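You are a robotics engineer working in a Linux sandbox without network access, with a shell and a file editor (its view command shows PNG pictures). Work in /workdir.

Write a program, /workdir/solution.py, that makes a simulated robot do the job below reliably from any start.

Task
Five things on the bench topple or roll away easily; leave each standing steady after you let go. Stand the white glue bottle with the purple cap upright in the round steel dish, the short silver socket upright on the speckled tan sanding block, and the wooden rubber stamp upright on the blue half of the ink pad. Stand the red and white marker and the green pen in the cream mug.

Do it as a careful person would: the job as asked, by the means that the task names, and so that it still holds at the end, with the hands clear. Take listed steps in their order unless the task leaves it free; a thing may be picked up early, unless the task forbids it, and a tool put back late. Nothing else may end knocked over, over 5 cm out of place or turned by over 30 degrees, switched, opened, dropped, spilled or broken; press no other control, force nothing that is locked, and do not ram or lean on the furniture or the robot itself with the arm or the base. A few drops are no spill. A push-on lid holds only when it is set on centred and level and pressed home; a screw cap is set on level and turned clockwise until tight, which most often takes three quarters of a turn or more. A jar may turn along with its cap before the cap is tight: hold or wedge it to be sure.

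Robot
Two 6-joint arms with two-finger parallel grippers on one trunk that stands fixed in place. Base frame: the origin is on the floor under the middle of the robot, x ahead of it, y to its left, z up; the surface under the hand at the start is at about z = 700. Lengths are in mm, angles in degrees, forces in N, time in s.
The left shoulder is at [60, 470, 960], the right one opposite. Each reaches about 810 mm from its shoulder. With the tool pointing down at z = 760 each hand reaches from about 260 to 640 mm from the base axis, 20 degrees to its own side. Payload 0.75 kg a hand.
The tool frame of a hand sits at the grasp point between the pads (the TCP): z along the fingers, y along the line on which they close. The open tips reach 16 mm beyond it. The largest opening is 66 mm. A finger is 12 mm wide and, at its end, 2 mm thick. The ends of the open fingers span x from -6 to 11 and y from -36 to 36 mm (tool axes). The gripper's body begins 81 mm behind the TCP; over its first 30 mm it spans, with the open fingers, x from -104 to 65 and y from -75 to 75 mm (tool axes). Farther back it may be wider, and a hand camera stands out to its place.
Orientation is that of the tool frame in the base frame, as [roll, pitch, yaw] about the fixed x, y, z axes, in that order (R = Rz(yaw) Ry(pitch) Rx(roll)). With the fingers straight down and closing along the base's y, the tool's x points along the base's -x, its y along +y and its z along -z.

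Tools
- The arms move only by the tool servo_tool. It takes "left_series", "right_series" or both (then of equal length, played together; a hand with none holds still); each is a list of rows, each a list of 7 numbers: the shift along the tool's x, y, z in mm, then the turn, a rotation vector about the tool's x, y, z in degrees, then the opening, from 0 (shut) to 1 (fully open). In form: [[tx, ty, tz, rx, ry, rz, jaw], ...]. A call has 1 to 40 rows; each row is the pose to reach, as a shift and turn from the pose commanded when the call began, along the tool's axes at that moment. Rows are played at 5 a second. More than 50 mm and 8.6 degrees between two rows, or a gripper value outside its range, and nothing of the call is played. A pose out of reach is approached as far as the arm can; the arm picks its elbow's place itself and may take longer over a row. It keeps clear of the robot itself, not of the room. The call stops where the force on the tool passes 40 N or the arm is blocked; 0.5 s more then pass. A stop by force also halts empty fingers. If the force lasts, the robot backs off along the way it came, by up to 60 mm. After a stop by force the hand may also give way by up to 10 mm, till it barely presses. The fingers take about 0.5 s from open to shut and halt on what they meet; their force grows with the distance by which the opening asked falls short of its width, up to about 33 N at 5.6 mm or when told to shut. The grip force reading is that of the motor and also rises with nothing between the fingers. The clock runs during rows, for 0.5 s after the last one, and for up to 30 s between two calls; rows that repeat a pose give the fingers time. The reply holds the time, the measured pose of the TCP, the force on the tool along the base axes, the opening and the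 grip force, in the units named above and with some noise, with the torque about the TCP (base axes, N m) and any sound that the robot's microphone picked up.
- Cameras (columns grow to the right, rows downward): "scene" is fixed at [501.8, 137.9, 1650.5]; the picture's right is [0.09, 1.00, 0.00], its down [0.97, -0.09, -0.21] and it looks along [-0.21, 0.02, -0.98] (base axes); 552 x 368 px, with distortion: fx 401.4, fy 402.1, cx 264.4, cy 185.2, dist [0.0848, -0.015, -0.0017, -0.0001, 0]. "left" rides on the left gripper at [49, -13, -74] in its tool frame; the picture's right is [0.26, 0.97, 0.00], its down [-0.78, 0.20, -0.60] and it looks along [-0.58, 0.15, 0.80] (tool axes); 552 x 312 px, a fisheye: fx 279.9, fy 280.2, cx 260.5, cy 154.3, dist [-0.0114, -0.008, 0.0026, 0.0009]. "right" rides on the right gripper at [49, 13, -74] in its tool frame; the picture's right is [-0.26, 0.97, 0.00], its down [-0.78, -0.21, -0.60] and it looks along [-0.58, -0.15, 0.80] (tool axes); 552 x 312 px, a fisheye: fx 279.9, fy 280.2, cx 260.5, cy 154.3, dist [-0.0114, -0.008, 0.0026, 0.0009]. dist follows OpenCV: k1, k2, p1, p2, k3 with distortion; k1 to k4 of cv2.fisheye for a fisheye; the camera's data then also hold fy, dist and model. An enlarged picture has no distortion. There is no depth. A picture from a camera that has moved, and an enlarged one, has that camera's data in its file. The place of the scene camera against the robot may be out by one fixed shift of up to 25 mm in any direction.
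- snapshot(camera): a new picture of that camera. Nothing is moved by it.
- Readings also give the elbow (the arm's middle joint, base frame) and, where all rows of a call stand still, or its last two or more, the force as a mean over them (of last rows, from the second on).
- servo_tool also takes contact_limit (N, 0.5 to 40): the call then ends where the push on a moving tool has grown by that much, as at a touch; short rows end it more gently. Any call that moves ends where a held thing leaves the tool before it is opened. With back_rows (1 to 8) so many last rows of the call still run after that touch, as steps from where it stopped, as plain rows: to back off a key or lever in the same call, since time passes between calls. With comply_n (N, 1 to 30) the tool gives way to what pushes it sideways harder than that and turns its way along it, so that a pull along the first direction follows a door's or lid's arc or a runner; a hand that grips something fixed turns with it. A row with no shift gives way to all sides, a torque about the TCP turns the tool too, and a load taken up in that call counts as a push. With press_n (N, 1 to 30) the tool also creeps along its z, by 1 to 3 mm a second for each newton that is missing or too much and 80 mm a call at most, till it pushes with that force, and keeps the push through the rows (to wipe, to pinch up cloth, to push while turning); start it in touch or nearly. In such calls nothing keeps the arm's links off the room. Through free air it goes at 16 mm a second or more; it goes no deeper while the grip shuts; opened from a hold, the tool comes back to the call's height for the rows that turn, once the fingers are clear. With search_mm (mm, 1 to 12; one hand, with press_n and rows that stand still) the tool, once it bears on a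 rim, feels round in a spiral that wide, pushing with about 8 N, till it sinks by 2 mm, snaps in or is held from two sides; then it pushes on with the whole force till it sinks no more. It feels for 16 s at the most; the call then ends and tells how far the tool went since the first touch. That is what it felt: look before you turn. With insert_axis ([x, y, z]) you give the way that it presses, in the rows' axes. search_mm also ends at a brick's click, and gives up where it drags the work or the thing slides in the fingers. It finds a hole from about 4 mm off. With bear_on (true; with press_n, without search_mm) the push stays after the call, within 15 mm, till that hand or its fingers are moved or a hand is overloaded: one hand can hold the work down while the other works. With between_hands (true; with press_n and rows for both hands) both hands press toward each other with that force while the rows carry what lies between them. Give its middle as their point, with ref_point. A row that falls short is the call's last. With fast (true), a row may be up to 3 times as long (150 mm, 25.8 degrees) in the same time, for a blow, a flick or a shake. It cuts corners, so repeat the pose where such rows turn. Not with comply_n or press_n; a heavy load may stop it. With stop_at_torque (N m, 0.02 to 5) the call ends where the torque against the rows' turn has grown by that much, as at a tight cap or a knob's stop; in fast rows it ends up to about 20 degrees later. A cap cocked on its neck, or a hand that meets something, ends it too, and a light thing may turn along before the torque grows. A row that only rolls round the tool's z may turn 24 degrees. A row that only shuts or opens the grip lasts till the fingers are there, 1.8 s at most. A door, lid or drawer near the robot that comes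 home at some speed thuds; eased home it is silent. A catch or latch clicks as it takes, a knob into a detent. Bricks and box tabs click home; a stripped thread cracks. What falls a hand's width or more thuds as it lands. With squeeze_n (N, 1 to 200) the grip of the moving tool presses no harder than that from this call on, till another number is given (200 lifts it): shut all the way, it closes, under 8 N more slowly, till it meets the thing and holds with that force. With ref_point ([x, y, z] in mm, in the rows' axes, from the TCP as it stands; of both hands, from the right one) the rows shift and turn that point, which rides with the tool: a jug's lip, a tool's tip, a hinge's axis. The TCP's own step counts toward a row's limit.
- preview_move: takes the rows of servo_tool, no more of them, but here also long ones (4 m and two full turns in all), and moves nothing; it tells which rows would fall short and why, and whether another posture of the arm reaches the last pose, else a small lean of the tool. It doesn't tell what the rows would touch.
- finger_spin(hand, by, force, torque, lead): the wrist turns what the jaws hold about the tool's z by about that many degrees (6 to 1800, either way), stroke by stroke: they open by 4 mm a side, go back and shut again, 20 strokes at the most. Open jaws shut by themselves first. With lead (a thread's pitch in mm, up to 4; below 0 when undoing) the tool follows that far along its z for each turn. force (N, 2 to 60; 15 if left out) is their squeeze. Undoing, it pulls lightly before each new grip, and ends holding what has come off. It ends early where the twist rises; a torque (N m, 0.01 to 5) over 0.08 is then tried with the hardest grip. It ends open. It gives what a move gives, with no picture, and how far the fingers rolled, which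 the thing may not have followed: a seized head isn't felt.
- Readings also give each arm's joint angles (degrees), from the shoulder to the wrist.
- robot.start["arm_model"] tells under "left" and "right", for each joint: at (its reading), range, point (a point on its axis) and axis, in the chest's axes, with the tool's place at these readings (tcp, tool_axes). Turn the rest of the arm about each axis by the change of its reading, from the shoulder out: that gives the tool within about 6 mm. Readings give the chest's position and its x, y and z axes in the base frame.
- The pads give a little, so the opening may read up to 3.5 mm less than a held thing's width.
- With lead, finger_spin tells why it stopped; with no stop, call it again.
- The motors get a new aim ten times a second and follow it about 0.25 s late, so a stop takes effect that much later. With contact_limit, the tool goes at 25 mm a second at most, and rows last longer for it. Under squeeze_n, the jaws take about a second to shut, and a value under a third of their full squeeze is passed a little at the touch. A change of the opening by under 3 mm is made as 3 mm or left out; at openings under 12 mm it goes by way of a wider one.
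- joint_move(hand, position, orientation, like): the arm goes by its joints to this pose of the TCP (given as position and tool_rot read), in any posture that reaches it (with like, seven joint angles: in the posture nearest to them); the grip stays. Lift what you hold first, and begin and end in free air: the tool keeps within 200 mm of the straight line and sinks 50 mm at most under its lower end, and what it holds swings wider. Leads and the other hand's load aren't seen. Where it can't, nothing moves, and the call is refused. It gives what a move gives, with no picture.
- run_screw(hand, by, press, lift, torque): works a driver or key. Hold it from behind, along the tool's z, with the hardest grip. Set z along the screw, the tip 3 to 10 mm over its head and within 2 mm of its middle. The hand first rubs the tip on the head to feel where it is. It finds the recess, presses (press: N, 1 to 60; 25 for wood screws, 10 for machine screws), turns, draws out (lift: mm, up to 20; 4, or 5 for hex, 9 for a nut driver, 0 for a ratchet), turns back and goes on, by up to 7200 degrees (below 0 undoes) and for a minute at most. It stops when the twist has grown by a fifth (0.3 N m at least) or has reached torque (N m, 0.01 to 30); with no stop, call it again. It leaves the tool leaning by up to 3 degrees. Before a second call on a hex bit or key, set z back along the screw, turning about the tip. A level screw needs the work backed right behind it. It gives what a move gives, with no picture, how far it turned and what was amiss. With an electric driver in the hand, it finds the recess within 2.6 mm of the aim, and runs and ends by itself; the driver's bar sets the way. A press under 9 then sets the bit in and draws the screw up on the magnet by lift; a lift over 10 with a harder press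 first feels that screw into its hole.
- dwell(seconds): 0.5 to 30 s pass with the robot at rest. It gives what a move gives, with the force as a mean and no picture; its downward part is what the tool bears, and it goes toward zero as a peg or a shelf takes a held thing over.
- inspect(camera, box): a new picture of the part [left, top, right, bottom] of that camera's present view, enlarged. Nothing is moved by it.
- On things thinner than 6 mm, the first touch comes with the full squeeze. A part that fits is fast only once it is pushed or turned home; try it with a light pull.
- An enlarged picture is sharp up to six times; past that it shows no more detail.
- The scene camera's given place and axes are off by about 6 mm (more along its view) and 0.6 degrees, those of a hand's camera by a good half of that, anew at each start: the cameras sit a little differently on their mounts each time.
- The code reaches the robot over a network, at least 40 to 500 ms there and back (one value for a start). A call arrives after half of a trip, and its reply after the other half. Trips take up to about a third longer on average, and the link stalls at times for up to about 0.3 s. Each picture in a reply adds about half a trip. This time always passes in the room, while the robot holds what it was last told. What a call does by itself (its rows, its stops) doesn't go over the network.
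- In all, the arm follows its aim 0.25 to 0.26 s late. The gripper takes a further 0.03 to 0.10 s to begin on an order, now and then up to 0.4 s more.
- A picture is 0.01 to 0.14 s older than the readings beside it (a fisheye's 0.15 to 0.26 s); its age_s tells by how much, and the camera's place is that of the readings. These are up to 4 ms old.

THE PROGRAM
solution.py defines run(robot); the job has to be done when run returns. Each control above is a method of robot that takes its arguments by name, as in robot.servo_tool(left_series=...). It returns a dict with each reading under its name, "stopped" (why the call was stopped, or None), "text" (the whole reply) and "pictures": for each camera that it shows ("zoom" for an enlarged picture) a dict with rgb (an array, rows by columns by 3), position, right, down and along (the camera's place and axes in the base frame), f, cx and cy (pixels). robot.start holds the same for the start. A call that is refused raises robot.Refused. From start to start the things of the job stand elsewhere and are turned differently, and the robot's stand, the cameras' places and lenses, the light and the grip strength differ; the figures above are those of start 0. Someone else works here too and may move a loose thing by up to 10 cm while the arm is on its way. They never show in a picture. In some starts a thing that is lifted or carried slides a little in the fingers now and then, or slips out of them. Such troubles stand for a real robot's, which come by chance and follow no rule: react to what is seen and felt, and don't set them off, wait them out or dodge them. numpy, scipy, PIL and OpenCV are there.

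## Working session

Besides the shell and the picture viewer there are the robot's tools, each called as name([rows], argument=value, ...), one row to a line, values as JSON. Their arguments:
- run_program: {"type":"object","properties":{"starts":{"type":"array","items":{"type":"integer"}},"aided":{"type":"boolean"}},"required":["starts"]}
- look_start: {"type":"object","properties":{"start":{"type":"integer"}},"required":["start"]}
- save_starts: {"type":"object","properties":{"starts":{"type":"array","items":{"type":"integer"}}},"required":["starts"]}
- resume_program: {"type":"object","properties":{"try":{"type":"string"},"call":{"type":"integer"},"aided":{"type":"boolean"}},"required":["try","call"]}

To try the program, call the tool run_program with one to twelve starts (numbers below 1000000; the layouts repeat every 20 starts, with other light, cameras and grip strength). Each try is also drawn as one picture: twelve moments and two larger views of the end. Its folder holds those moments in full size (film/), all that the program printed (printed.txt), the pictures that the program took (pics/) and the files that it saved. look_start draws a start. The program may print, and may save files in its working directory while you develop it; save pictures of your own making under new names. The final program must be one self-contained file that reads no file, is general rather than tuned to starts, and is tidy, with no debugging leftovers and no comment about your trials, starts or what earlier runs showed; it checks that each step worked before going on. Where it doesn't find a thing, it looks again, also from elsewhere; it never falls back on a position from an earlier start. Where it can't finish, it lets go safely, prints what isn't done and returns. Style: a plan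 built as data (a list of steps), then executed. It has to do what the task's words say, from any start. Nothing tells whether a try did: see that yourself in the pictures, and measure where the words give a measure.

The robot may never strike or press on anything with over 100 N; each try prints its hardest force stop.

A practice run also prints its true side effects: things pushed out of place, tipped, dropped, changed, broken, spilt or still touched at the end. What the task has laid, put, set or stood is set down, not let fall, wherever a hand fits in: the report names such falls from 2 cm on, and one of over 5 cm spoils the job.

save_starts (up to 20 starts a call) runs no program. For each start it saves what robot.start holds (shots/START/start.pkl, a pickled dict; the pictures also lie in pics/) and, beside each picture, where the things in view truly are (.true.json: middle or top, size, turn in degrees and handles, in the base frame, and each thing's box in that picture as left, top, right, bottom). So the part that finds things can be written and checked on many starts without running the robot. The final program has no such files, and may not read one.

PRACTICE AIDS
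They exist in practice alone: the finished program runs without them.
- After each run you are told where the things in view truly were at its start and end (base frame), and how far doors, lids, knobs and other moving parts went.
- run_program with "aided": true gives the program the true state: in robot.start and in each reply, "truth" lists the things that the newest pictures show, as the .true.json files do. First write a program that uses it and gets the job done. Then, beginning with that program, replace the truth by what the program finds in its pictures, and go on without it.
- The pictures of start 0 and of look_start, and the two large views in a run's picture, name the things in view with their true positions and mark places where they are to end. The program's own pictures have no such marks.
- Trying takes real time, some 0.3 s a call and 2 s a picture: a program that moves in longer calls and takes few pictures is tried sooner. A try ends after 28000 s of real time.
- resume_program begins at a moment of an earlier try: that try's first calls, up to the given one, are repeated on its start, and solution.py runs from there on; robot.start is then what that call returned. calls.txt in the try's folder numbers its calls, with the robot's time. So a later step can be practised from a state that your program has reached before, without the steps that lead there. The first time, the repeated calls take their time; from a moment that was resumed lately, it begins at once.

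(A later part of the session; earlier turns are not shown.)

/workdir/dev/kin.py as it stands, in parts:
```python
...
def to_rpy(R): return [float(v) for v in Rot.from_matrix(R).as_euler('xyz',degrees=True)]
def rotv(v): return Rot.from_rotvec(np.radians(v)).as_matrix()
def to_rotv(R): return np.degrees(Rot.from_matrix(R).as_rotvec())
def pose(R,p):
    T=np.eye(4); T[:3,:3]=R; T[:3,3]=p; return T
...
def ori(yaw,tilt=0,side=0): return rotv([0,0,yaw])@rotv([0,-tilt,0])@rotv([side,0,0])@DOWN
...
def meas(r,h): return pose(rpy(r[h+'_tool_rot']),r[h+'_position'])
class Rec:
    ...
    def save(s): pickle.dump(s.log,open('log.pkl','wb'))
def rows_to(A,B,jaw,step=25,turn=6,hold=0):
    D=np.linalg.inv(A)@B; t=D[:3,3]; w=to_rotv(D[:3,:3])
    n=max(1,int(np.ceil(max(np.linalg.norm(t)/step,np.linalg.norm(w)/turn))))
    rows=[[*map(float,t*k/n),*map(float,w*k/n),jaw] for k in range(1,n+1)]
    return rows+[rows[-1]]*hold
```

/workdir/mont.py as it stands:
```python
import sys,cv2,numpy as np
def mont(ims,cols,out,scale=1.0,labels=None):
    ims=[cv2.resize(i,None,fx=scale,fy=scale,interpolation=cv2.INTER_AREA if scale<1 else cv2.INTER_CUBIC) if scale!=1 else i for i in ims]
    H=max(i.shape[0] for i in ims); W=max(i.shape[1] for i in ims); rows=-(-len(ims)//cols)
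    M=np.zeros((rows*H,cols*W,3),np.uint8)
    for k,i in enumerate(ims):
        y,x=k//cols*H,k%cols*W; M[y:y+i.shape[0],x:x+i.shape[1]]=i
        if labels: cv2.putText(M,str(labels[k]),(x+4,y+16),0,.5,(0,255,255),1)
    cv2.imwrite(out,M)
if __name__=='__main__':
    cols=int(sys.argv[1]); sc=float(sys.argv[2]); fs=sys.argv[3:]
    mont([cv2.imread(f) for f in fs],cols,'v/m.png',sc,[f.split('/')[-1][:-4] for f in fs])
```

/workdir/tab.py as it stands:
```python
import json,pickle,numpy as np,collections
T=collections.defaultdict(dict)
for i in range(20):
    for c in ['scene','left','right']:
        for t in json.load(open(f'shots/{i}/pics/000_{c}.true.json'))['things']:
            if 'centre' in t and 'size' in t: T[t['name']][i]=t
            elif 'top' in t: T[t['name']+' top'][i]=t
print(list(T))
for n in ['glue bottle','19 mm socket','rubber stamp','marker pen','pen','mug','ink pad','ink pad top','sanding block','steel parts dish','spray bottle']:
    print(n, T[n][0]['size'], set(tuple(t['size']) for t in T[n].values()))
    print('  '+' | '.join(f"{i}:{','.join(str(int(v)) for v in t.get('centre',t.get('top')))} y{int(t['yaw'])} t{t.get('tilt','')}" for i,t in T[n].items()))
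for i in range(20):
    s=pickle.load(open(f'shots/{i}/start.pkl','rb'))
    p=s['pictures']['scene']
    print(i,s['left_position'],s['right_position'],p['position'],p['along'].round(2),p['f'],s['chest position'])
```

run_program(starts=[0,5], aided=true)

```text
start 0: the program ran to its end; ended at 132 s after 116 calls; force stops 0; side effects: none; picture: runs/003_start0/film.png
truly, at the start (base frame, mm): glue bottle middle [369.0, -38.0, 787.0], turned -178.0 degrees; screw dish top [550.0, 10.0, 714.0], turned -90.0 degrees; 19 mm socket middle [386.0, 184.0, 714.0], turned 153.0 degrees; sanding block middle [600.0, 150.0, 715.0], turned -90.0 degrees; rubber stamp middle [604.0, 279.0, 739.0], turned -121.0 degrees; ink pad top [392.0, 383.0, 714.0], turned -120.0 degrees; marker pen middle [309.0, 90.0, 709.0], turned -107.0 degrees; mug middle [488.0, 170.0, 747.0], turned 0.0 degrees; pen middle [288.0, 251.0, 705.0], turned 99.0 degrees; ink pad middle [423.0, 365.0, 708.0], turned -120.0 degrees; spray bottle trigger middle [544.0, -216.0, 925.0], turned to -0.0 degrees (shut 0.0, open 20.0); steel parts dish middle [550.0, 10.0, 721.0], turned -90.0 degrees; spare plate screw middle [544.0, -92.0, 704.0], turned -70.0 degrees; spray bottle middle [580.0, -210.0, 835.0], turned 10.0 degrees; spare plate screw middle [528.0, -154.0, 704.0], turned 170.0 degrees
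truly, at the end (base frame, mm): glue bottle middle [369.0, -38.0, 787.0], turned -178.0 degrees; screw dish top [550.0, 10.0, 714.0], turned -90.0 degrees; 19 mm socket middle [386.0, 184.0, 714.0], turned 153.0 degrees; sanding block middle [600.0, 150.0, 715.0], turned -90.0 degrees; rubber stamp middle [604.0, 279.0, 739.0], turned -121.0 degrees; ink pad top [392.0, 383.0, 714.0], turned -120.0 degrees; marker pen middle [309.0, 90.0, 709.0], turned -107.0 degrees; mug middle [488.0, 170.0, 747.0], turned 0.0 degrees; pen middle [288.0, 251.0, 705.0], turned 99.0 degrees
truly, parts that move: spray bottle trigger turns from 0 (shut) to 20 (open) degrees: -0 at the start, -0 to -0 on the way, -0 at the end; worn castor wheel turns from 0 (shut) to 360 (open) degrees: -0 at the start, -0 to -0 on the way, -0 at the end; third castor wheel turns from 0 (shut) to 360 (open) degrees: -0 at the start, -0 to -0 on the way, -0 at the end; parts drawer slides from 0 (shut) to 330 (open) mm: 0 at the start, 0 to 0 on the way, 0 at the end; spare castor wheel turns from 0 (shut) to 360 (open) degrees: -0 at the start, -0 to -0 on the way, -0 at the end
7, 6.4, 4.9] None
right t 95.2 err [ 0.4 -1.  -7.1] dq [-0.16  0.84 -0.4   0.34  0.67 -0.19] F [3.1, 5.8, 5.0] None
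right t 96.2 err [-0.2 -1.6 -7.5] dq [-0.14  0.64  0.04  0.29  0.33 -0.12] F [3.0, 4.0, 5.0] None
right t 97.8 err [-1.3 -3.7 -8.2] dq [-0.07 -0.62  2.59 -0.1  -1.23 -0.3 ] F [-17.1, -25.7, -5.8] None
right t 100.1 err [ -3.   -2.  -19.1] dq [ 0.16  2.08  0.31 -0.09  0.06  0.05] F [8.5, 13.5, -2.4] None
right t 102.5 err [-3.6 -1.5 -6.4] dq [ 0.14  0.16  0.81  0.13 -0.2  -0.22] F [-9.1, -10.6, -2.0] None
right t 104.8 err [-2.2 -1.5 -6.8] dq [ 0.17  0.09  1.15 -0.26 -0.55  0.13] F [-16.7, -16.6, -5.1] None
dwell [-1.7 -1.3 -6.6]
right t 109.4 err [-2.  -2.  -6.1] dq [ 0.12  0.01  1.16 -0.27 -0.47  0.08] F [-16.6, -17.5, -4.3] None
right t 110.3 err [-2.1 -1.4 -5.5] dq [ 0.17  0.08  0.91 -0.27 -0.3   0.13] F [-16.2, -16.9, -4.3] None
right t 111.3 err [-2.5 -0.9 -6.9] dq [ 0.24  0.13  1.1  -0.27 -0.54  0.2 ] F [-16.3, -16.8, -4.5] None
right t 112.2 err [-1.9  0.2 -7.3] dq [ 0.27  0.44  0.63 -0.27 -0.38  0.13] F [-17.3, -17.2, -4.7] None
right t 113.2 err [-2.2 -0.2 -6.7] dq [ 0.26  0.29  0.78 -0.27 -0.38  0.12] F [-16.7, -17.9, -5.7] None
right t 114.2 err [-2.5 -0.7 -7. ] dq [ 0.25  0.12  1.12 -0.28 -0.56  0.1 ] F [-18.0, -17.8, -4.8] None
right t 115.1 err [-0.3 -0.8 -7. ] dq [ 0.07  0.51  0.44 -0.28 -0.26 -0.08] F [5.1, 3.3, 5.4] None
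right t 116.1 err [ 0.9 -1.6 -8.7] dq [-0.09  0.9   0.09 -0.27  0.02 -0.24] F [7.7, 7.5, 5.0] None
right t 117.0 err [  1.6  -1.9 -10.7] dq [-0.19  1.38 -0.37 -0.22  0.4  -0.34] F [9.2, 8.8, 5.4] None
right t 118.0 err [  1.1  -1.7 -14. ] dq [-0.14  1.68 -0.25 -0.2   0.31 -0.29] F [12.1, 11.9, 4.2] None
right t 119.0 err [  1.   -2.4 -21.2] dq [-0.18  2.37 -0.07 -0.22  0.19 -0.33] F [17.0, 17.8, 2.5] None
right t 119.9 err [  1.   -2.2 -26.3] dq [-0.15  2.94 -0.07 -0.24  0.06 -0.21] F [19.4, 20.3, 1.5] None
right t 120.9 err [  0.4  -2.7 -25.3] dq [-0.15  2.72  0.16 -0.23  0.06 -0.21] F [19.3, 20.8, 2.3] None
right t 122.3 err [ -2.7  -0.1 -24.8] dq [ 0.17  2.6   0.35  0.14 -0.07  0.06] F [15.9, 18.1, 1.0] None
right t 124.2 err [-1.2 -4.4 -9.6] dq [-0.23  0.26  1.15  0.18 -0.12 -0.02] F [-5.6, -9.3, 0.9] None
right t 126.0 err [ -3.1  -0.8 -24.5] dq [ 0.08  2.39  0.38  0.39  0.05 -0.18] F [13.8, 16.0, -1.2] None
right t 129.3 err [ 3.6  2.2 -8.2] dq [ 0.05  1.61 -0.03 -0.16 -0.25 -0.26] F [9.6, 9.4, 2.6] None
right t 132.2 err [ 3.9 -2.4 -2.6] dq [-0.37  1.22 -0.24 -0.01 -0.25 -0.37] F [9.1, -1.1, 6.2] None

start 5: the program ran to its end; ended at 139 s after 116 calls; force stops 0; side effects: none; picture: runs/003_start5/film.png
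truly, at the start (base frame, mm): glue bottle middle [570.0, -139.0, 787.0], turned -161.0 degrees; screw dish top [665.0, 113.0, 714.0], turned -45.0 degrees; 19 mm socket middle [403.0, 103.0, 714.0], turned 160.0 degrees; sanding block middle [601.0, 247.0, 715.0], turned -45.0 degrees; rubber stamp middle [436.0, 322.0, 739.0], turned -30.0 degrees; ink pad top [356.0, 278.0, 714.0], turned 127.0 degrees; marker pen middle [431.0, -6.0, 709.0], turned 27.0 degrees; mug middle [484.0, 192.0, 747.0], turned -67.0 degrees; pen middle [294.0, 103.0, 705.0], turned -24.0 degrees; ink pad middle [327.0, 256.0, 708.0], turned 127.0 degrees; height lever rod middle [557.0, 519.0, 708.0], turned -58.0 degrees; cross-head screwdriver middle [670.0, 466.0, 711.0], turned 23.0 degrees
truly, at the end (base frame, mm): glue bottle middle [570.0, -139.0, 787.0], turned -161.0 degrees; screw dish top [665.0, 113.0, 714.0], turned -45.0 degrees; 19 mm socket middle [403.0, 103.0, 714.0], turned 160.0 degrees; sanding block middle [601.0, 247.0, 715.0], turned -45.0 degrees; rubber stamp middle [436.0, 322.0, 739.0], turned -30.0 degrees; ink pad top [356.0, 278.0, 714.0], turned 127.0 degrees; marker pen middle [431.0, -6.0, 709.0], turned 27.0 degrees; mug middle [484.0, 192.0, 747.0], turned -67.0 degrees; pen middle [294.0, 103.0, 705.0], turned -24.0 degrees
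truly, parts that move: gas lift column slides from 0 (shut) to 100 (open) mm: 69.2 at the start, 69.2 to 69.2 on the way, 69.2 at the end; tilt tension knob turns from 0 (shut) to 2160 (open) degrees: 720 at the start, 720 to 720 on the way, 720 at the end; worn castor wheel turns from 0 (shut) to 360 (open) degrees: -0 at the start, -0 to -0 on the way, -0 at the end; five-star base turns from 0 (shut) to 360 (open) degrees: -0 at the start, -0 to -0 on the way, -0 at the end; lever keeper screw turns from 0 (shut) to 1080 (open) degrees: 0 at the start, 0 to 0 on the way, 0 at the end; parts drawer slides from 0 (shut) to 330 (open) mm: 0 at the start, 0 to 0 on the way, 0 at the end; tool drawer slides from 0 (shut) to 330 (open) mm: 0 at the start, 0 to 0 on the way, 0 at the end; spray bottle trigger turns from 0 (shut) to 20 (open) degrees: -0 at the start, -0 to -0 on the way, -0 at the end
2.1] None
right t 100.0 err [-0.8 -0.5 -4.8] dq [ 0.04  0.52 -0.21  0.02  0.54  0.02] F [0.8, 3.8, 4.9] None
right t 101.0 err [-1.1 -0.4 -4. ] dq [ 0.08  0.41 -0.16 -0.02  0.5   0.08] F [2.0, 4.3, 5.6] None
right t 102.8 err [ -1.6  -2.  -10.1] dq [ 0.02  0.29  1.17 -0.04 -0.34 -0.17] F [-17.0, -26.2, -6.6] None
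right t 105.2 err [ -2.   -1.1 -17.6] dq [ 0.09  2.12 -0.05  0.06  0.27 -0.05] F [10.4, 14.4, -2.0] None
right t 107.8 err [-4.3 -1.6 -7.6] dq [ 0.18  0.24  0.87  0.22 -0.14 -0.3 ] F [-9.9, -12.3, -2.2] None
right t 110.2 err [-2.9 -1.9 -7. ] dq [ 0.14  0.23  0.96 -0.11 -0.12  0.29] F [-17.1, -17.9, -4.6] None
dwell [-2.4 -1.6 -6.6]
right t 115.0 err [-2.9 -1.6 -6.7] dq [ 0.16  0.27  0.82 -0.11 -0.03  0.31] F [-16.6, -17.7, -5.4] None
right t 116.0 err [-2.4 -1.6 -7.3] dq [ 0.12  0.36  0.78 -0.12 -0.07  0.27] F [-17.7, -17.4, -4.5] None
right t 117.0 err [-2.3 -1.4 -7.5] dq [ 0.13  0.41  0.72 -0.12 -0.07  0.28] F [-17.0, -18.6, -5.0] None
right t 118.0 err [-2.6 -0.9 -7.9] dq [ 0.19  0.46  0.72 -0.12 -0.11  0.24] F [-17.2, -17.7, -5.2] None
right t 119.1 err [-2.9 -1.4 -7.2] dq [ 0.16  0.37  0.73 -0.09  0.05  0.31] F [-17.8, -17.3, -4.3] None
right t 120.1 err [-2.6 -1.1 -8.3] dq [ 0.16  0.49  0.73 -0.1  -0.06  0.3 ] F [-18.1, -18.1, -5.8] None
right t 121.1 err [-0.5 -1.1 -8.2] dq [-0.01  0.88  0.03 -0.1   0.25  0.14] F [-5.0, -5.2, 0.3] None
right t 122.2 err [ 0.5 -1.2 -9.8] dq [-0.11  1.15 -0.15 -0.06  0.25 -0.06] F [9.1, 9.3, 4.5] None
right t 123.2 err [  0.8  -1.5 -12.9] dq [-0.17  1.58 -0.3  -0.02  0.38 -0.23] F [11.4, 11.0, 5.6] None
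right t 124.2 err [  0.6  -1.7 -16.4] dq [-0.14  1.89 -0.17 -0.09  0.29 -0.2 ] F [14.2, 14.3, 4.5] None
right t 125.2 err [  1.4  -1.4 -20.7] dq [-0.21  2.55 -0.49 -0.03  0.36 -0.28] F [17.7, 17.1, 3.4] None
right t 126.2 err [  0.5  -2.  -24.8] dq [-0.17  2.79 -0.08 -0.06  0.16 -0.24] F [18.9, 20.8, 1.9] None
right t 127.3 err [  0.9  -1.9 -23.8] dq [-0.2   2.84 -0.35 -0.04  0.37 -0.27] F [18.1, 20.1, 2.3] None
right t 128.9 err [ -1.4   0.  -21.9] dq [0.11 2.47 0.01 0.03 0.11 0.01] F [14.4, 16.2, 2.3] None
right t 130.8 err [-2.  -3.9 -9. ] dq [-0.11  0.26  1.04  0.1   0.06  0.01] F [-11.3, -16.2, -0.1] None
right t 132.8 err [ -1.8  -0.3 -23.2] dq [ 0.05  2.47  0.05  0.28  0.14 -0.21] F [13.7, 16.5, 0.0] None
right t 136.2 err [ 1.7  2.9 -8.1] dq [ 0.36  1.4   0.17 -0.15 -0.23  0.45] F [10.9, 8.5, 4.2] None
right t 139.2 err [ 2.7 -0.1 -4.4] dq [ 0.17  0.96  0.27  0.04 -0.29  0.38] F [7.2, -1.3, 1.6] None
```

```bash
cd /workdir; grep -E "^(left|dwell)" runs/003_start0/printed.txt | cut -c1-110 | head -42; ls runs/003_start0/pics/*left.png runs/003_start0/pics/*right.png | head -30 | tr '\n' ' '
```

```text
left t 6.8 err [ 2.4 -0.6 -1.2] dq [ 0.44  1.09 -0.63 -0.39  0.54  0.43] F [8.8, 0.9, 9.4] None
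left t 9.1 err [-1.1  1.2  0.7] dq [-0.21 -0.24 -0.05  0.52  0.28 -0.39] F [-0.7, 0.8, 7.9] None
left t 12.3 err [-2.8  2.6 -4.7] dq [-0.21 -0.43  1.25 -0.23 -0.55  0.1 ] F [-9.9, 4.4, -8.6] None
left t 21.1 err [-0.5 -0.2  1.7] dq [ 0.45 -0.2  -0.31 -1.84  0.67  2.26] F [2.1, 0.4, 8.9] None
dwell [-1.6 -0.   0.6]
left t 25.7 err [-1.7 -0.  -1.6] dq [ 0.54  0.07  0.09 -1.74  0.21  2.13] F [-1.5, 0.3, 2.8] None
left t 26.6 err [-2.   0.4 -4. ] dq [ 0.48  0.34  0.28 -1.48 -0.04  1.73] F [-4.4, 1.8, 0.0] None
left t 27.6 err [-2.8  1.  -6.6] dq [ 0.49  0.56  0.52 -1.48 -0.2   1.72] F [-6.2, 2.6, -2.5] None
left t 28.6 err [-3.2  1.4 -8.8] dq [ 0.24  0.79  0.7  -0.43 -0.35  0.54] F [-3.6, 0.7, -2.1] None
left t 29.5 err [ -4.    2.3 -13.3] dq [ 0.1   1.3   0.96  0.03 -0.49  0.05] F [-4.1, 1.4, -9.8] None
left t 30.5 err [ -3.5   2.4 -15.4] dq [ 0.03  1.68  0.92  0.07 -0.52 -0.06] F [-0.5, 1.0, -11.7] None
left t 31.4 err [ -3.4   2.2 -13. ] dq [ 0.09  1.44  0.61 -0.22 -0.    0.37] F [4.2, -4.4, -4.2] None
left t 32.4 err [ -2.5   1.5 -10.3] dq [ 0.08  1.21  0.4  -0.16  0.05  0.32] F [4.8, -1.6, -2.0] None
left t 33.3 err [-1.6  0.8 -7.6] dq [ 0.15  0.98  0.2  -0.42  0.07  0.63] F [4.2, -3.9, 1.7] None
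left t 34.3 err [-0.8 -0.  -4.7] dq [ 0.16  0.68  0.05 -0.36  0.02  0.61] F [4.0, -3.1, 3.3] None
left t 35.2 err [-0.3 -0.2 -1.5] dq [ 0.07  0.28 -0.1  -0.1   0.19  0.23] F [2.6, -3.7, 6.1] None
left t 36.2 err [-0.9  0.4  0.6] dq [ 0.14 -0.27  0.14 -0.5   0.06  0.76] F [0.6, -0.8, 8.6] None
left t 37.2 err [-1.2  0.6 -0.1] dq [ 0.03 -0.21  0.2   0.03  0.08  0.09] F [1.2, -1.1, 7.8] None
left t 39.0 err [-4.   4.3 -5.5] dq [-0.08 -0.18  1.23  0.16 -0.41 -0.3 ] F [-9.1, 11.3, -1.4] None
left t 40.9 err [ -5.5   2.9 -16.9] dq [ 0.26  1.69  0.94 -0.35 -0.18  0.24] F [-1.3, -0.5, -11.3] None
left t 42.9 err [-1.2  4.7 -5.6] dq [-0.29 -0.09  1.21  0.08 -0.43 -0.38] F [-12.2, 16.2, -4.0] None
left t 45.4 err [ -1.8  -0.9 -13.3] dq [ 0.33  1.8   0.18 -0.16 -0.07  0.4 ] F [15.1, -10.6, 0.1] None
dwell [ -2.2  -0.5 -13.3]
left t 49.9 err [ -4.    0.3 -13.1] dq [ 0.35  1.34  0.73 -0.17 -0.16  0.41] F [6.7, -4.7, -3.5] None
left t 50.9 err [ -5.1   1.1 -12.8] dq [ 0.32  1.02  1.09 -0.13 -0.3   0.46] F [-4.3, 1.1, -8.1] None
left t 51.9 err [ -4.3   1.3 -10.1] dq [ 0.23  0.69  1.01 -0.13 -0.32  0.3 ] F [-8.2, 3.4, -7.1] None
left t 52.8 err [-4.3  1.5 -8.3] dq [ 0.16  0.44  0.98 -0.04 -0.22  0.2 ] F [-10.4, 6.4, -5.9] None
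left t 53.8 err [-4.4  0.7 -4.3] dq [ 0.3   0.03  0.74 -0.15  0.07  0.43] F [-13.9, 7.2, -5.2] None
left t 54.7 err [-4.6  1.4 -5.4] dq [ 0.24  0.05  0.92 -0.18 -0.04  0.38] F [-14.6, 7.6, -3.7] None
left t 55.7 err [-2.4  1.4 -5.3] dq [ 0.05  0.33  0.54 -0.1  -0.02  0.16] F [-5.4, 2.7, -1.0] None
left t 56.6 err [-0.5  0.6 -5.2] dq [ 0.03  0.74 -0.03 -0.14  0.24  0.07] F [2.5, 0.0, 0.5] None
left t 57.6 err [ 1.2  0.6 -5.5] dq [-0.11  1.02 -0.34 -0.12  0.28 -0.07] F [8.9, -4.0, 2.3] None
left t 58.7 err [ 0.3  0.4 -7.9] dq [-0.01  1.31 -0.27 -0.13  0.35  0.1 ] F [11.1, -5.0, 4.1] None
left t 59.7 err [ -0.   -0.4 -11. ] dq [ 0.08  1.88 -0.42 -0.07  0.5   0.24] F [14.0, -6.6, 1.6] None
left t 60.6 err [  0.2   0.7 -14.6] dq [-0.07  2.25 -0.17 -0.06  0.21  0.05] F [15.8, -8.6, 0.4] None
left t 61.6 err [  0.3   0.4 -14.1] dq [-0.05  2.26 -0.26 -0.05  0.29  0.08] F [16.1, -8.8, 1.2] None
left t 64.0 err [-2.   4.3 -6.7] dq [-0.05  0.37  0.46 -0.26  0.7   0.27] F [-10.1, 14.8, -1.7] None
left t 66.3 err [ 0.9 -0.7 -6.4] dq [-0.01  0.99 -0.19  0.04 -0.14  0.14] F [0.6, -1.6, 0.1] None
left t 68.3 err [-0.4  2.3 -5.7] dq [-0.15  0.59  0.19 -0.05  0.15  0.3 ] F [-14.1, 13.9, -3.5] None
left t 71.6 err [ 3.7 -1.3 -7.9] dq [-0.21  1.45  0.07 -0.   -0.31 -0.41] F [12.0, -10.4, 4.6] None
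left t 74.5 err [ 2.7  1.6 -3.8] dq [-0.31  1.    0.13  0.06 -0.28 -0.2 ] F [8.8, 0.7, 2.8] None
dwell [ 1.3 -2.  -7.7]
runs/003_start0/pics/000_left.png runs/003_start0/pics/000_right.png runs/003_start0/pics/014_left.png runs/003_start0/pics/017_left.png runs/003_start0/pics/021_right.png runs/003_start0/pics/025_left.png runs/003_start0/pics/042_left.png runs/003_start0/pics/045_left.png runs/003_start0/pics/047_left.png runs/003_start0/pics/049_left.png runs/003_start0/pics/052_left.png runs/003_start0/pics/069_left.png runs/003_start0/pics/072_left.png runs/003_start0/pics/074_left.png runs/003_start0/pics/076_left.png runs/003_start0/pics/082_right.png runs/003_start0/pics/099_right.png runs/003_start0/pics/102_right.png runs/003_start0/pics/104_right.png runs/003_start0/pics/106_right.png runs/003_start0/pics/109_right.png runs/003_start0/pics/126_right.png runs/003_start0/pics/128_right.png runs/003_start0/pics/131_right.png runs/003_start0/pics/133_right.png 
```

```bash
cd /workdir; python3 - <<'E'
import pickle,cv2
from mont import mont
ims=[]
for s in (0,5):
    L=pickle.load(open(f'runs/003_start{s}/log.pkl','rb'))
    P=[o['pictures'][k['camera']]['rgb'][:,:,::-1] for n,k,o in L if n=='snapshot' and k['camera']!='scene']
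    ims+=[p[::-1,::-1] for p in P[:3]]
mont(ims,3,'v/m.png')
E
```

```text
(no output)
```

View /workdir/v/m.png

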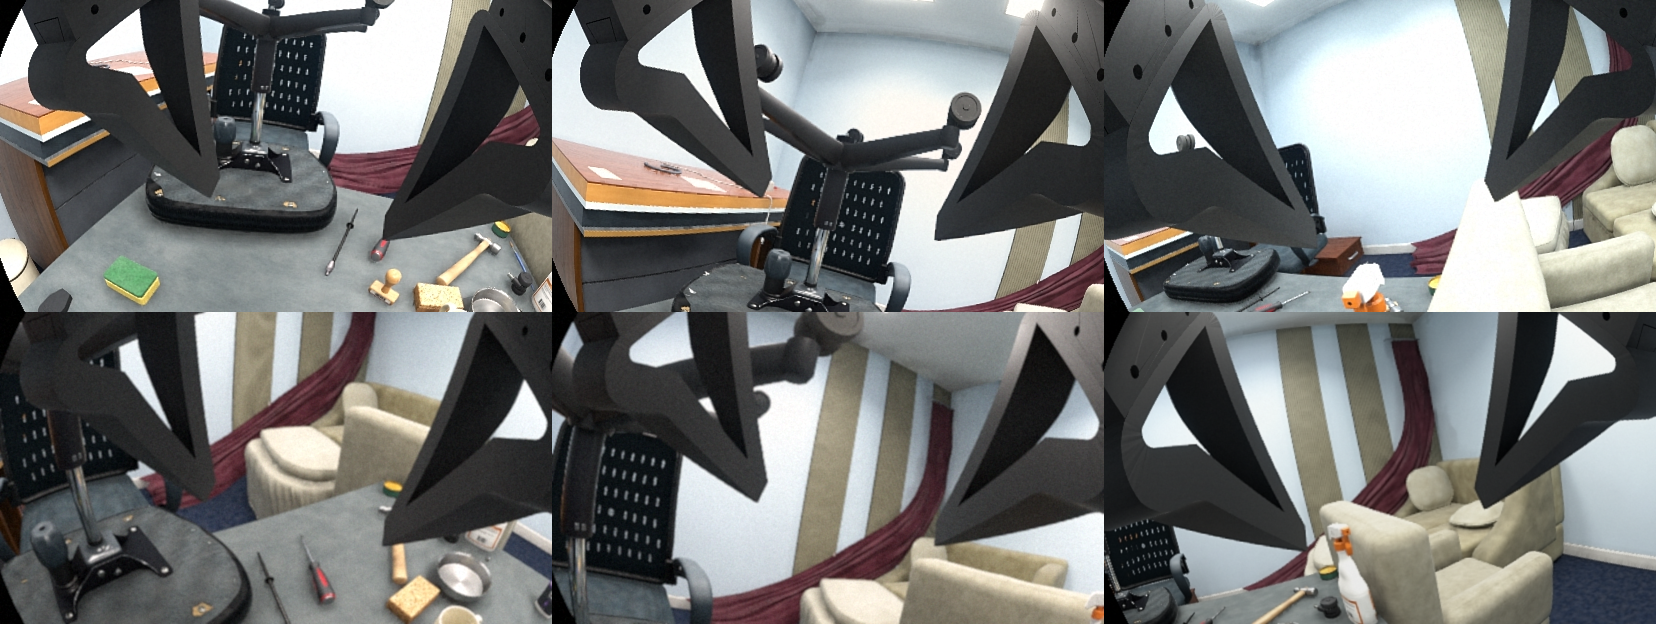

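```bash
cd /workdir; python3 - <<'E'
import pickle
for s in (0,5):
    L=pickle.load(open(f'runs/003_start{s}/log.pkl','rb')); D={}
    for n,k,o in L:
        for t in o.get('truth',[]):
            if 'centre' in t: D[(t['name'],tuple(t['centre']))]=t
    for (n,c),t in D.items():
        if s==0 or c[2]>1000: print(s,n,c,t.get('size'),t.get('foot_top_z'))
print([k for k in L[3][2]]); print(L[4][2]['truth'][:1])
E
```

```text
0 glue bottle (369.0, -38.0, 787.0) [66.0, 42.0, 175.0] [700.0, 875.0]
0 19 mm socket (386.0, 184.0, 714.0) [26.0, 23.0, 28.0] [700.0, 728.0]
0 sanding block (600.0, 150.0, 715.0) [110.0, 62.0, 30.0] [700.0, 730.0]
0 rubber stamp (604.0, 279.0, 739.0) [62.0, 32.0, 78.0] [700.0, 778.0]
0 marker pen (309.0, 90.0, 709.0) [135.0, 20.0, 18.0] [700.0, 718.0]
0 mug (488.0, 170.0, 747.0) [116.0, 78.0, 95.0] [700.0, 795.0]
0 pen (288.0, 251.0, 705.0) [142.0, 12.0, 10.0] [700.0, 710.0]
0 ink pad (423.0, 365.0, 708.0) [110.0, 144.0, 16.0] [700.0, 716.0]
0 spray bottle trigger (544.0, -216.0, 925.0) None None
0 steel parts dish (550.0, 10.0, 721.0) [150.0, 146.0, 42.0] [700.0, 742.0]
0 spare plate screw (544.0, -92.0, 704.0) [13.0, 11.0, 20.0] [697.0, 712.0]
0 spray bottle (580.0, -210.0, 835.0) [111.0, 58.0, 270.0] [700.0, 970.0]
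0 spare plate screw (528.0, -154.0, 704.0) [13.0, 11.0, 20.0] [697.0, 712.0]
0 worn castor (742.0, 426.0, 1229.0) [45.0, 18.0, 71.0] [1193.0, 1264.0]
0 worn castor wheel (742.0, 423.0, 1245.0) None None
0 castor (643.0, 740.0, 1229.0) [45.0, 18.0, 71.0] [1193.0, 1264.0]
0 third castor wheel (643.0, 737.0, 1245.0) None None
0 parts drawer (417.0, 80.0, 591.0) None None
0 spare plate screw (574.0, -108.0, 704.0) [13.0, 11.0, 20.0] [697.0, 712.0]
0 cross-head screwdriver (803.0, 256.0, 711.0) [222.0, 31.0, 31.0] [690.0, 732.0]
0 height lever rod (761.0, 373.0, 708.0) [20.0, 20.0, 274.0] [692.0, 724.0]
0 spare castor wheel (662.0, -145.0, 724.0) None None
5 gas lift column (455.0, 829.0, 1090.0) None None
5 worn castor (506.0, 543.0, 1229.0) [45.0, 18.0, 71.0] [1193.0, 1264.0]
5 worn castor wheel (508.0, 540.0, 1245.0) None None
5 five-star base (455.0, 829.0, 1168.0) None None
['stopped', 'text', 'taken', 'truth', 'pictures']
[{'name': 'glue bottle', 'centre': [570.0, -139.0, 787.0], 'size': [66.0, 42.0, 175.0], 'yaw': -161.0, 'tilt': 0, 'foot_top_z': [700.0, 875.0]}]
```

```bash
cd /workdir; cat > dev/reg.py <<'E'
import numpy as np, cv2, copy
from scipy.optimize import least_squares
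from kin import *
BENCH=700.
class View:
    def __init__(s,p):
        s.rgb=p['rgb']; U,_,V=np.linalg.svd(np.array([p['right'],p['down'],p['along']],float).T); s.R=U@V
        s.p=np.array(p['position'],float); s.f=np.array([p['f'],p.get('fy',p['f'])]); s.c=np.array([p['cx'],p['cy']]); s.model=p.get('model'); s.dist=p.get('dist')
    def at(s,R,p):
        v=copy.copy(s); v.R=R; v.p=p; return v
    def project(s,X):
        Y=(np.asarray(X,float)-s.p)@s.R; z=np.maximum(Y[...,2:],1e-3); xy=Y[...,:2]/z
        if s.model=='fisheye':
            r=np.linalg.norm(Y[...,:2],axis=-1,keepdims=True)+1e-9; th=np.minimum(np.arctan2(r,Y[...,2:]),1.4); k=s.dist; t2=th*th
            xy=Y[...,:2]/r*th*(1+t2*(k[0]+t2*(k[1]+t2*(k[2]+t2*k[3]))))
        elif s.model=='radial':
            k1,k2,p1,p2,k3=s.dist; x,y=xy[...,0],xy[...,1]; r2=np.minimum(x*x+y*y,2); g=1+r2*(k1+r2*(k2+r2*k3))
            xy=np.stack([x*g+2*p1*x*y+p2*(r2+2*x*x),y*g+p1*(r2+2*y*y)+2*p2*x*y],-1)
        return xy*s.f+s.c
    def ortho(s,lo,n,z=BENCH,res=1.0):
        g=np.stack(np.broadcast_arrays(lo[0]+res*np.arange(n[0])[:,None],lo[1]+res*np.arange(n[1])[None],z),-1)
        u=s.project(g).astype(np.float32); H,W=s.rgb.shape[:2]
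        ok=(u[...,0]>1)&(u[...,1]>1)&(u[...,0]<W-2)&(u[...,1]<H-2)
        sg=0.45*res*s.f[0]/max(s.p[2]-z,30); im=s.rgb.astype(np.float32)
        if sg>0.4: im=cv2.GaussianBlur(im,(0,0),sg)
        return cv2.remap(im,u[...,0],u[...,1],cv2.INTER_LINEAR),ok
def blur(a,s): return cv2.GaussianBlur(a,(0,0),s)
def grain(im,ok):
    L=np.log(im+6); g=L.mean(2); sm=blur(g,1.2)
    chroma=blur(L-g[...,None],1.5)
    edge=np.hypot(cv2.Sobel(sm,-1,1,0),cv2.Sobel(sm,-1,0,1))/8
    m=ok&(edge<0.022)&(np.abs(chroma).max(2)<0.16)&(sm>np.log(58))&(sm<np.log(235))
    m=cv2.erode(m.astype(np.uint8),np.ones((5,5),np.uint8)).astype(np.float32)
    d=blur(g*m,1.1)/(blur(m,1.1)+1e-4)-blur(g*m,4.5)/(blur(m,4.5)+1e-4)
    d=d*m; d=d-m*blur(d,4)/(blur(m,4)+1e-4)
    sd=np.sqrt(blur(d*d,8)/(blur(m,8)+1e-4))
    return (np.clip(d/(sd+0.002),-2.5,2.5)*m).astype(np.float32),m
LO=np.array([100,-750]); N=np.array([850,1500])
def make_map(views):
    S=np.zeros(N,np.float32); W=np.zeros(N,np.float32)
    for v in views:
        im,ok=v.ortho(LO,N)
        if not ok.any(): continue
        x,y,w,h=cv2.boundingRect(ok.astype(np.uint8)); sl=np.s_[y:y+h,x:x+w]
        d,m=grain(im[sl],ok[sl]); wt=1.0 if v.model is None else 0.15
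        S[sl]+=d*wt; W[sl]+=m*wt
    return S/(W+1e-6),(W>0).astype(np.float32)
def matches(view,M,reach,size):
    h=view.p[2]-BENCH; a=view.R[:,2]; c=view.p[:2]+a[:2]*min(h/max(-a[2],.3),1.0*h)*0.7; r=min(1.3*h+40,330)
    lo=np.maximum(np.round(c-r).astype(int),LO); hi=np.minimum(np.round(c+r).astype(int),LO+N)
    if (hi-lo).min()<size: return np.zeros((0,3)),np.zeros((0,3)),np.zeros(0)
    d,m=grain(*view.ortho(lo,hi-lo)); D,K=M; A=[];B=[];Q=[]
    stride=max(size//2,int(r/7))
    for i in range(0,d.shape[0]-size,stride):
        for j in range(0,d.shape[1]-size,stride):
            mm=m[i:i+size,j:j+size]
            if mm.mean()<0.5: continue
            t=d[i:i+size,j:j+size]; o=lo+[i,j]-LO; w0=np.maximum(o-reach,0); w1=np.minimum(o+size+reach,N); sl=np.s_[w0[0]:w1[0],w0[1]:w1[1]]
            n=cv2.matchTemplate(K[sl],mm,cv2.TM_CCORR)
            if n.max()<0.3*size*size: continue
            c=cv2.matchTemplate(D[sl],t,cv2.TM_CCORR)/np.sqrt(np.maximum(n,0.3*size*size))
            p=np.array(np.unravel_index(c.argmax(),c.shape))
            if p.min()==0 or (p==np.array(c.shape)-1).any(): continue
            k=c[p[0]-1:p[0]+2,p[1]-1:p[1]+2]
            sub=[(k[0,1]-k[2,1])/(2*(k[0,1]+k[2,1]-2*k[1,1])-1e-9),(k[1,0]-k[1,2])/(2*(k[1,0]+k[1,2]-2*k[1,1])-1e-9)]
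            mo=cv2.moments(mm); mid=np.array([mo['m01'],mo['m10']])/mo['m00']
            A.append([*(lo+[i,j]+mid),BENCH]); B.append([*(LO+w0+p+sub+mid),BENCH]); Q.append(k[1,1]/np.sqrt(max(n[p[0],p[1]],1)))
    return np.array(A).reshape(-1,3),np.array(B).reshape(-1,3),np.array(Q)
def register(view,M,first=70,verbose=False):
    v=view; info=None
    for reach,size,tol in ((first,56,5.),(10,44,2.),(5,40,1.)):
        A,B,Q=matches(v,M,reach,size); g=Q>0.2; A,B,Q=A[g],B[g],Q[g]
        if len(A)<5: return None,('few',reach,len(A))
        S,inl=cv2.estimateAffinePartial2D(A[:,:2].copy(),B[:,:2].copy(),ransacReprojThreshold=tol+0.03*(v.p[2]-BENCH)*(reach>12))
        if S is None: return None,('ransac',reach)
        inl=inl[:,0]>0; rays=(A-v.p)@v.R
        def res(x,k):
            R=rotv(x[:3])@view.R; p=view.p+x[3:]; d=rays[k]@R.T
            e=(p+d*((BENCH-p[2])/d[:,2:]))[:,:2]-B[k,:2]
            return e
        x=np.r_[to_rotv(v.R@view.R.T),v.p-view.p]
        for it in range(2):
            f=least_squares(lambda x:np.r_[(res(x,inl)*Q[inl,None]).ravel()/(0.15*tol),x[:3]/4,x[3:]/20],x,loss='soft_l1'); x=f.x
            e=np.linalg.norm(res(x,slice(None)),axis=1); inl=e<tol*1.2
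            if inl.sum()<4: return None,('inl',reach,len(A))
        v=view.at(rotv(x[:3])@view.R,view.p+x[3:])
        if verbose: print('   ',reach,len(A),inl.sum(),np.median(Q[inl]).round(2),np.sqrt((e[inl]**2).mean()).round(2),x.round(2))
    C=np.linalg.inv(f.jac.T@f.jac)
    return v,dict(n=len(A),inl=int(inl.sum()),q=np.median(Q[inl]).round(2),rms=np.sqrt((e[inl]**2).mean()).round(2),x=x.round(2),sd=np.sqrt(np.diag(C)).round(2))
E
cat > t2.py <<'E'
import pickle,sys,time; sys.path.insert(0,'dev')
from reg import *
np.set_printoptions(suppress=True,linewidth=200)
for s in (0,5):
    L=pickle.load(open(f'runs/003_start{s}/log.pkl','rb'))
    t=time.time(); M=make_map([View(o['pictures']['zoom']) for n,k,o in L if n=='inspect']+[View(L[3][2]['pictures']['scene'])]); print('map',time.time()-t)
    cv2.imwrite(f'v/map{s}.png',np.clip(128+50*M[0],0,255)*M[1])
    last={}
    for n,k,o in L:
        last.update(o)
        if n=='snapshot' and k['camera']!='scene':
            h=k['camera']; v=View(o['pictures'][h]); t=time.time(); w,info=register(v,M)
            if w is None: print(h,info); continue
            T=meas(last,h); C=pose(w.R,w.p)@np.linalg.inv(pose(v.R,v.p)); Tt=C@T
            print(h[0],info['inl'],info['n'],info['q'],info['rms'],'dp',(Tt-T)[:3,3].round(1),'dr',info['x'][:3],'tool',(T[:3,:3].T@info['x'][:3]).round(1),'sd',info['sd'][[0,3,5]],'q',np.array(last[h+'_joint angles'])[[0,1,3,4,5,6]].round(0),round(time.time()-t,1))
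E
python3 t2.py
```

```text
map 1.0043022632598877
l 39 40 0.38 0.47 dp [15.5 -3.1 -4.1] dr [-1.23 -0.13 -0.62] tool [ 1.4 -0.1 -0.1] sd [0.09 0.75 0.83] q [  0. -41. 122.  -0.  70.   0.] 0.3
left ('few', 70, 0)
right ('few', 70, 0)
l 39 39 0.4 0.33 dp [19.   6.7 -1.2] dr [-0.99  0.56  0.89] tool [ 0.5 -0.2 -1.4] sd [0.04 0.24 0.24] q [ 36. -11. 134.   5.  24.  -8.] 0.4
l 40 41 0.38 0.34 dp [18.8  6.4 -1. ] dr [-0.99  0.56  0.91] tool [ 0.4 -0.2 -1.4] sd [0.04 0.24 0.24] q [ 36. -10. 135.   6.  22. -10.] 0.4
l 31 31 0.41 0.33 dp [18.1  8.5 -1.3] dr [-0.84  0.89  0.8 ] tool [ 0.7  0.2 -1.3] sd [0.04 0.28 0.25] q [ 45.   5. 118. -10.  30.  17.] 0.4
l 42 43 0.38 0.28 dp [18.7  4.2 -0.9] dr [-1.48  0.79  0.6 ] tool [ 1.3 -0.8 -1. ] sd [0.03 0.28 0.23] q [ 36.   4. 116.   8.  45. -24.] 0.4
l 42 44 0.4 0.37 dp [16.7  7.2 -1.7] dr [-1.41  1.46  0.04] tool [ 2.   0.3 -0.2] sd [0.03 0.29 0.17] q [49. 25. 81. -1. 70. 12.] 0.4
l 46 46 0.41 0.4 dp [17.3  2.6 -1.6] dr [-1.78  0.81  0.27] tool [ 1.6 -1.  -0.5] sd [0.03 0.32 0.2 ] q [ 31.   5. 106.   4.  62. -26.] 0.4
l 48 50 0.42 0.33 dp [17.9  2.3 -1.3] dr [-1.77  0.87  0.28] tool [ 1.7 -1.  -0.5] sd [0.03 0.3  0.19] q [ 31.   5. 106.   4.  62. -26.] 0.4
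l 34 34 0.37 0.41 dp [17.9  7.4 -1.9] dr [-1.21  1.21  0.18] tool [ 1.6 -0.2 -0.7] sd [0.04 0.38 0.24] q [51. 15. 93.  1. 55. -3.] 0.4
l 41 41 0.43 0.28 dp [16.5  4.2 -1.7] dr [-1.74  1.09  0.18] tool [ 2.  -0.3 -0.3] sd [0.04 0.32 0.15] q [36. 15. 94.  0. 68. -5.] 0.4
l 37 39 0.4 0.33 dp [17.1  3.9 -1.5] dr [-1.66  1.35  0.17] tool [ 1.9 -0.9 -0.2] sd [0.03 0.38 0.25] q [ 43.  23.  85.   0.  71. -22.] 0.4
r 18 20 0.31 0.58 dp [14.5 12.6  0.6] dr [ 1.34  0.27 -0.32] tool [-0.8 -0.8  0.8] sd [0.09 0.67 0.38] q [55. 30. 74. -5. 48. 10.] 0.4
r 15 18 0.29 0.46 dp [14.6 12.7  0.9] dr [ 1.28  0.24 -0.29] tool [-0.8 -0.8  0.7] sd [0.08 0.64 0.42] q [56. 30. 75. -4. 47.  9.] 0.4
r 20 22 0.34 0.49 dp [15.2 12.9 -0.9] dr [ 1.28  0.16 -0.33] tool [-0.9 -0.7  0.6] sd [0.08 0.56 0.36] q [56. 46. 43. -5. 75. 15.] 0.4
r 19 19 0.37 0.39 dp [16.1 15.8  1.2] dr [ 1.02  0.47 -0.6 ] tool [-0.7 -0.5  1. ] sd [0.14 0.6  0.57] q [ 52.  13. 107.  -1.  35.   1.] 0.4
r 6 9 0.34 0.34 dp [15.9 12.5 -7.8] dr [ 1.33 -1.2   0.06] tool [-0.9 -1.5  0.4] sd [0.28 1.91 3.1 ] q [ 50.  19.  94. -24.  45.  48.] 0.4
r 33 33 0.37 0.45 dp [17.6 13.5 -3.9] dr [ 1.3  -0.05 -0.54] tool [-1.1 -0.6  0.5] sd [0.07 0.47 0.28] q [48. 35. 60. -0. 86. 22.] 0.4
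r 31 32 0.35 0.38 dp [18.  13.4 -3.8] dr [ 1.28 -0.02 -0.56] tool [-1.2 -0.6  0.5] sd [0.06 0.37 0.25] q [48. 37. 60. -0. 86. 22.] 0.4
r 28 29 0.33 0.4 dp [17.3 13.4 -3.5] dr [ 1.4  -0.11 -0.5 ] tool [-1.2 -0.7  0.6] sd [0.08 0.42 0.35] q [48. 29. 73. -3. 74. 22.] 0.4
r 10 10 0.39 0.28 dp [17.6 11.1 -1.7] dr [ 1.38  0.08 -0.22] tool [-1.2 -0.4  0.6] sd [0.28 1.08 0.75] q [ 53.  39.  56. -10.  72.  36.] 0.4
r 8 9 0.37 0.2 dp [19.3 13.   0.5] dr [ 1.4   0.31 -0.52] tool [-1.2  0.   1. ] sd [0.17 1.84 2.08] q [ 49.  25.  82. -16.  58.  44.] 0.4
map 0.9714338779449463
left ('inl', 70, 13)
left ('few', 70, 0)
right ('few', 70, 1)
l 16 23 0.27 0.64 dp [ 0.3  6.4 -7.9] dr [ 2.23 -1.27 -3.26] tool [-0.3  0.5  4.1] sd [0.13 0.71 0.72] q [ 36. -11. 134.   7.  24. -10.] 0.4
l 18 19 0.27 0.49 dp [ 1.   6.7 -6.1] dr [ 2.23 -0.93 -3.32] tool [-0.1  0.8  4. ] sd [0.09 0.66 0.58] q [ 36. -10. 134.   7.  23. -11.] 0.4
l 21 24 0.25 0.52 dp [-0.6  8.1 -6.6] dr [ 2.01 -1.24 -3.26] tool [-0.6  0.1  4. ] sd [0.09 0.49 0.51] q [ 45.   5. 117.  -9.  30.  17.] 0.4
l 22 29 0.25 0.57 dp [-0.8  6.6 -7.9] dr [ 1.96 -1.1  -3.01] tool [-1.1  1.   3.4] sd [0.09 0.83 0.66] q [ 36.   4. 116.   9.  45. -24.] 0.4
l 27 35 0.27 0.57 dp [ 1.3 11.1 -7.6] dr [ 1.59 -0.87 -2.84] tool [-1.6  0.3  3. ] sd [0.07 0.45 0.64] q [50. 26. 80. -1. 71. 12.] 0.4
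l 31 38 0.26 0.61 dp [ 0.3  8.4 -8. ] dr [ 1.92 -0.65 -3.03] tool [-1.2  1.2  3.2] sd [0.06 0.51 0.41] q [ 31.   6. 106.   4.  62. -25.] 0.4
l 29 35 0.27 0.62 dp [-0.   7.8 -8.7] dr [ 1.97 -0.84 -3.03] tool [-1.4  1.2  3.2] sd [0.08 0.64 0.5 ] q [ 31.   5. 107.   5.  62. -25.] 0.4
l 17 24 0.25 0.59 dp [ 2.   9.5 -8. ] dr [ 1.83 -1.2  -2.79] tool [-1.1  0.8  3.3] sd [0.25 1.22 1.5 ] q [51. 15. 93.  1. 54. -3.] 0.3
l 25 35 0.28 0.5 dp [ 0.4  9.3 -7.2] dr [ 1.81 -0.58 -2.9 ] tool [-1.6  0.8  3. ] sd [0.08 0.56 0.43] q [36. 15. 94.  0. 68. -5.] 0.4
l 27 34 0.29 0.47 dp [ 1.   9.2 -7.5] dr [ 1.81 -0.77 -2.89] tool [-1.4  1.3  2.9] sd [0.06 0.5  0.47] q [ 43.  23.  86.   0.  71. -22.] 0.3
r 36 36 0.38 0.46 dp [-1.6 16.  -2.8] dr [ 1.09  0.01 -0.62] tool [-0.4 -0.8  0.9] sd [0.05 0.3  0.32] q [56. 29. 75. -5. 48. 10.] 0.3
r 30 32 0.37 0.3 dp [-1.3 16.7 -1.2] dr [ 1.07 -0.01 -0.61] tool [-0.3 -0.8  0.9] sd [0.06 0.33 0.39] q [56. 29. 75. -5. 47. 10.] 0.4
r 41 43 0.38 0.37 dp [-2.  15.6 -3.3] dr [ 0.89 -0.2  -0.83] tool [-0.3 -0.7  1. ] sd [0.04 0.26 0.25] q [56. 46. 41. -5. 76. 15.] 0.4
r 37 39 0.35 0.37 dp [-0.3 18.9 -2.8] dr [ 0.95 -0.05 -0.58] tool [-0.3 -0.8  0.8] sd [0.05 0.35 0.31] q [ 52.  13. 107.  -1.  35.   1.] 0.4
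r 25 26 0.37 0.41 dp [-1.7 18.  -3.1] dr [ 1.03 -0.28 -0.4 ] tool [-0.6 -0.5  0.8] sd [0.1  0.47 0.59] q [ 50.  19.  94. -24.  45.  48.] 0.3
r 36 39 0.39 0.29 dp [-0.3 17.1 -5.7] dr [ 0.49 -0.44 -0.82] tool [-0.3 -0.6  0.8] sd [0.12 0.41 0.49] q [48. 35. 60. -0. 86. 22.] 0.3
r 37 39 0.38 0.37 dp [-0.5 17.  -5.7] dr [ 0.48 -0.49 -0.83] tool [-0.2 -0.6  0.8] sd [0.09 0.33 0.39] q [48. 37. 60. -0. 86. 22.] 0.3
r 35 36 0.37 0.41 dp [-0.4 17.7 -5.6] dr [ 0.63 -0.43 -0.7 ] tool [-0.3 -0.7  0.7] sd [0.1  0.37 0.51] q [48. 29. 73. -3. 74. 22.] 0.3
r 30 31 0.39 0.33 dp [-1.6 14.8 -4.2] dr [ 1.02 -0.36 -0.66] tool [-0.6 -0.7  0.9] sd [0.06 0.31 0.51] q [ 53.  39.  56. -10.  72.  36.] 0.3
r 25 28 0.36 0.34 dp [-1.7 17.5 -3.8] dr [ 0.89 -0.48 -0.65] tool [-0.5 -0.6  0.9] sd [0.09 0.39 0.49] q [ 49.  25.  82. -16.  58.  44.] 0.3[ WARN:0@1.346] global loadsave.cpp:1063 imwrite_ Unsupported depth image for selected encoder is fallbacked to CV_8U.
```

```bash
cd /workdir
cat > dev/p3.py <<'E'
def run(robot):
    R=Rec(robot)
    try: go(R)
    finally: R.save()
def zoom_at(R,P,half):
    p=R.start['pictures']['scene']; Y=np.array([p['right'],p['down'],p['along']])@(np.array(P)-p['position']); u=Y[:2]/Y[2]*p['f']+[p['cx'],p['cy']]; w=half/Y[2]*p['f']
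    R.inspect(camera='scene',box=[int(max(u[0]-w*1.5,0)),int(max(u[1]-w,0)),int(min(u[0]+w*1.5,551)),int(min(u[1]+w,367))])
def go(R):
    cmd={}
    for h,s in (('left',1),('right',-1)):
        T=pose(ori(-s*95),[45,s*280,1080]); cmd[h]=T
        o=R.joint_move(hand=h,position=list(T[:3,3]),orientation=to_rpy(T[:3,:3])); print(o[h+'_position'],o[h+'_joint angles'])
    def mv(h,T,hold=2,jaw=1.0,**k):
        rows=rows_to(cmd[h],T,jaw,hold=hold,**k)
        o=R.servo_tool(**{h+'_series':rows}); cmd[h]=T; R.log[-1]=('servo_tool',dict(hand=h,cmd=T),o)
        if o['stopped']: print(o['stopped'])
    R.snapshot(camera='scene')
    for j in range(3):
        for i in range(3): R.inspect(camera='scene',box=[i*184,j*122,i*184+184,j*122+124])
    h='left'
    mv(h,pose(ori(-60),[250,300,1050]))
    mv(h,pose(ori(-45,10),[400,150,960])); R.snapshot(camera=h)
    for jaw in (1,.6,.3,0):
        mv(h,cmd[h],jaw=jaw); R.snapshot(camera=h); R.inspect(camera=h,box=[130,40,400,200])
    for roll in (0,90):
        T=pose(ori(-40,85)@rotv([0,0,roll]),[500,100,1000]); mv(h,T)
        R.snapshot(camera='scene'); zoom_at(R,T[:3,3]-100*T[:3,2],150)
        mv(h,T,jaw=0.3); zoom_at(R,T[:3,3]-40*T[:3,2],70)
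    mv(h,pose(ori(-45,10),[400,150,1000]))
    for p,yaw,tilt in (([330,60,900],-70,0),([330,230,790],-60,0),([360,215,760],-50,10),([520,290,850],-10,10),([400,330,850],10,0),([310,130,800],-100,0)):
        mv(h,pose(cmd[h][:3,:3],[*cmd[h][:2,3],900])); mv(h,pose(ori(yaw,tilt),[*p[:2],900])); mv(h,pose(ori(yaw,tilt),p)); R.snapshot(camera=h); R.inspect(camera=h,box=[130,30,430,280])
    mv(h,pose(ori(-60),[300,150,950]))
    for yaw in (-90,0):
      for y in (0,250):
        for z in (720,800,900):
            A=pose(ori(yaw),[330,y,z]); B=pose(ori(yaw),[80,y,z])
            r1=rows_to(cmd[h],A,1.,step=200,turn=30); D=np.linalg.inv(cmd[h])
            r2=[[*map(float,(D@pose(A[:3,:3],[x,y,z]))[:3,3]),*r1[-1][3:]] for x in range(320,70,-10)]
            print(yaw,y,z,len(r1),R.preview_move(left_series=r1+r2)['text'][:130])
E
cat dev/kin.py dev/p3.py > solution.py
```

```text
(no output)
```

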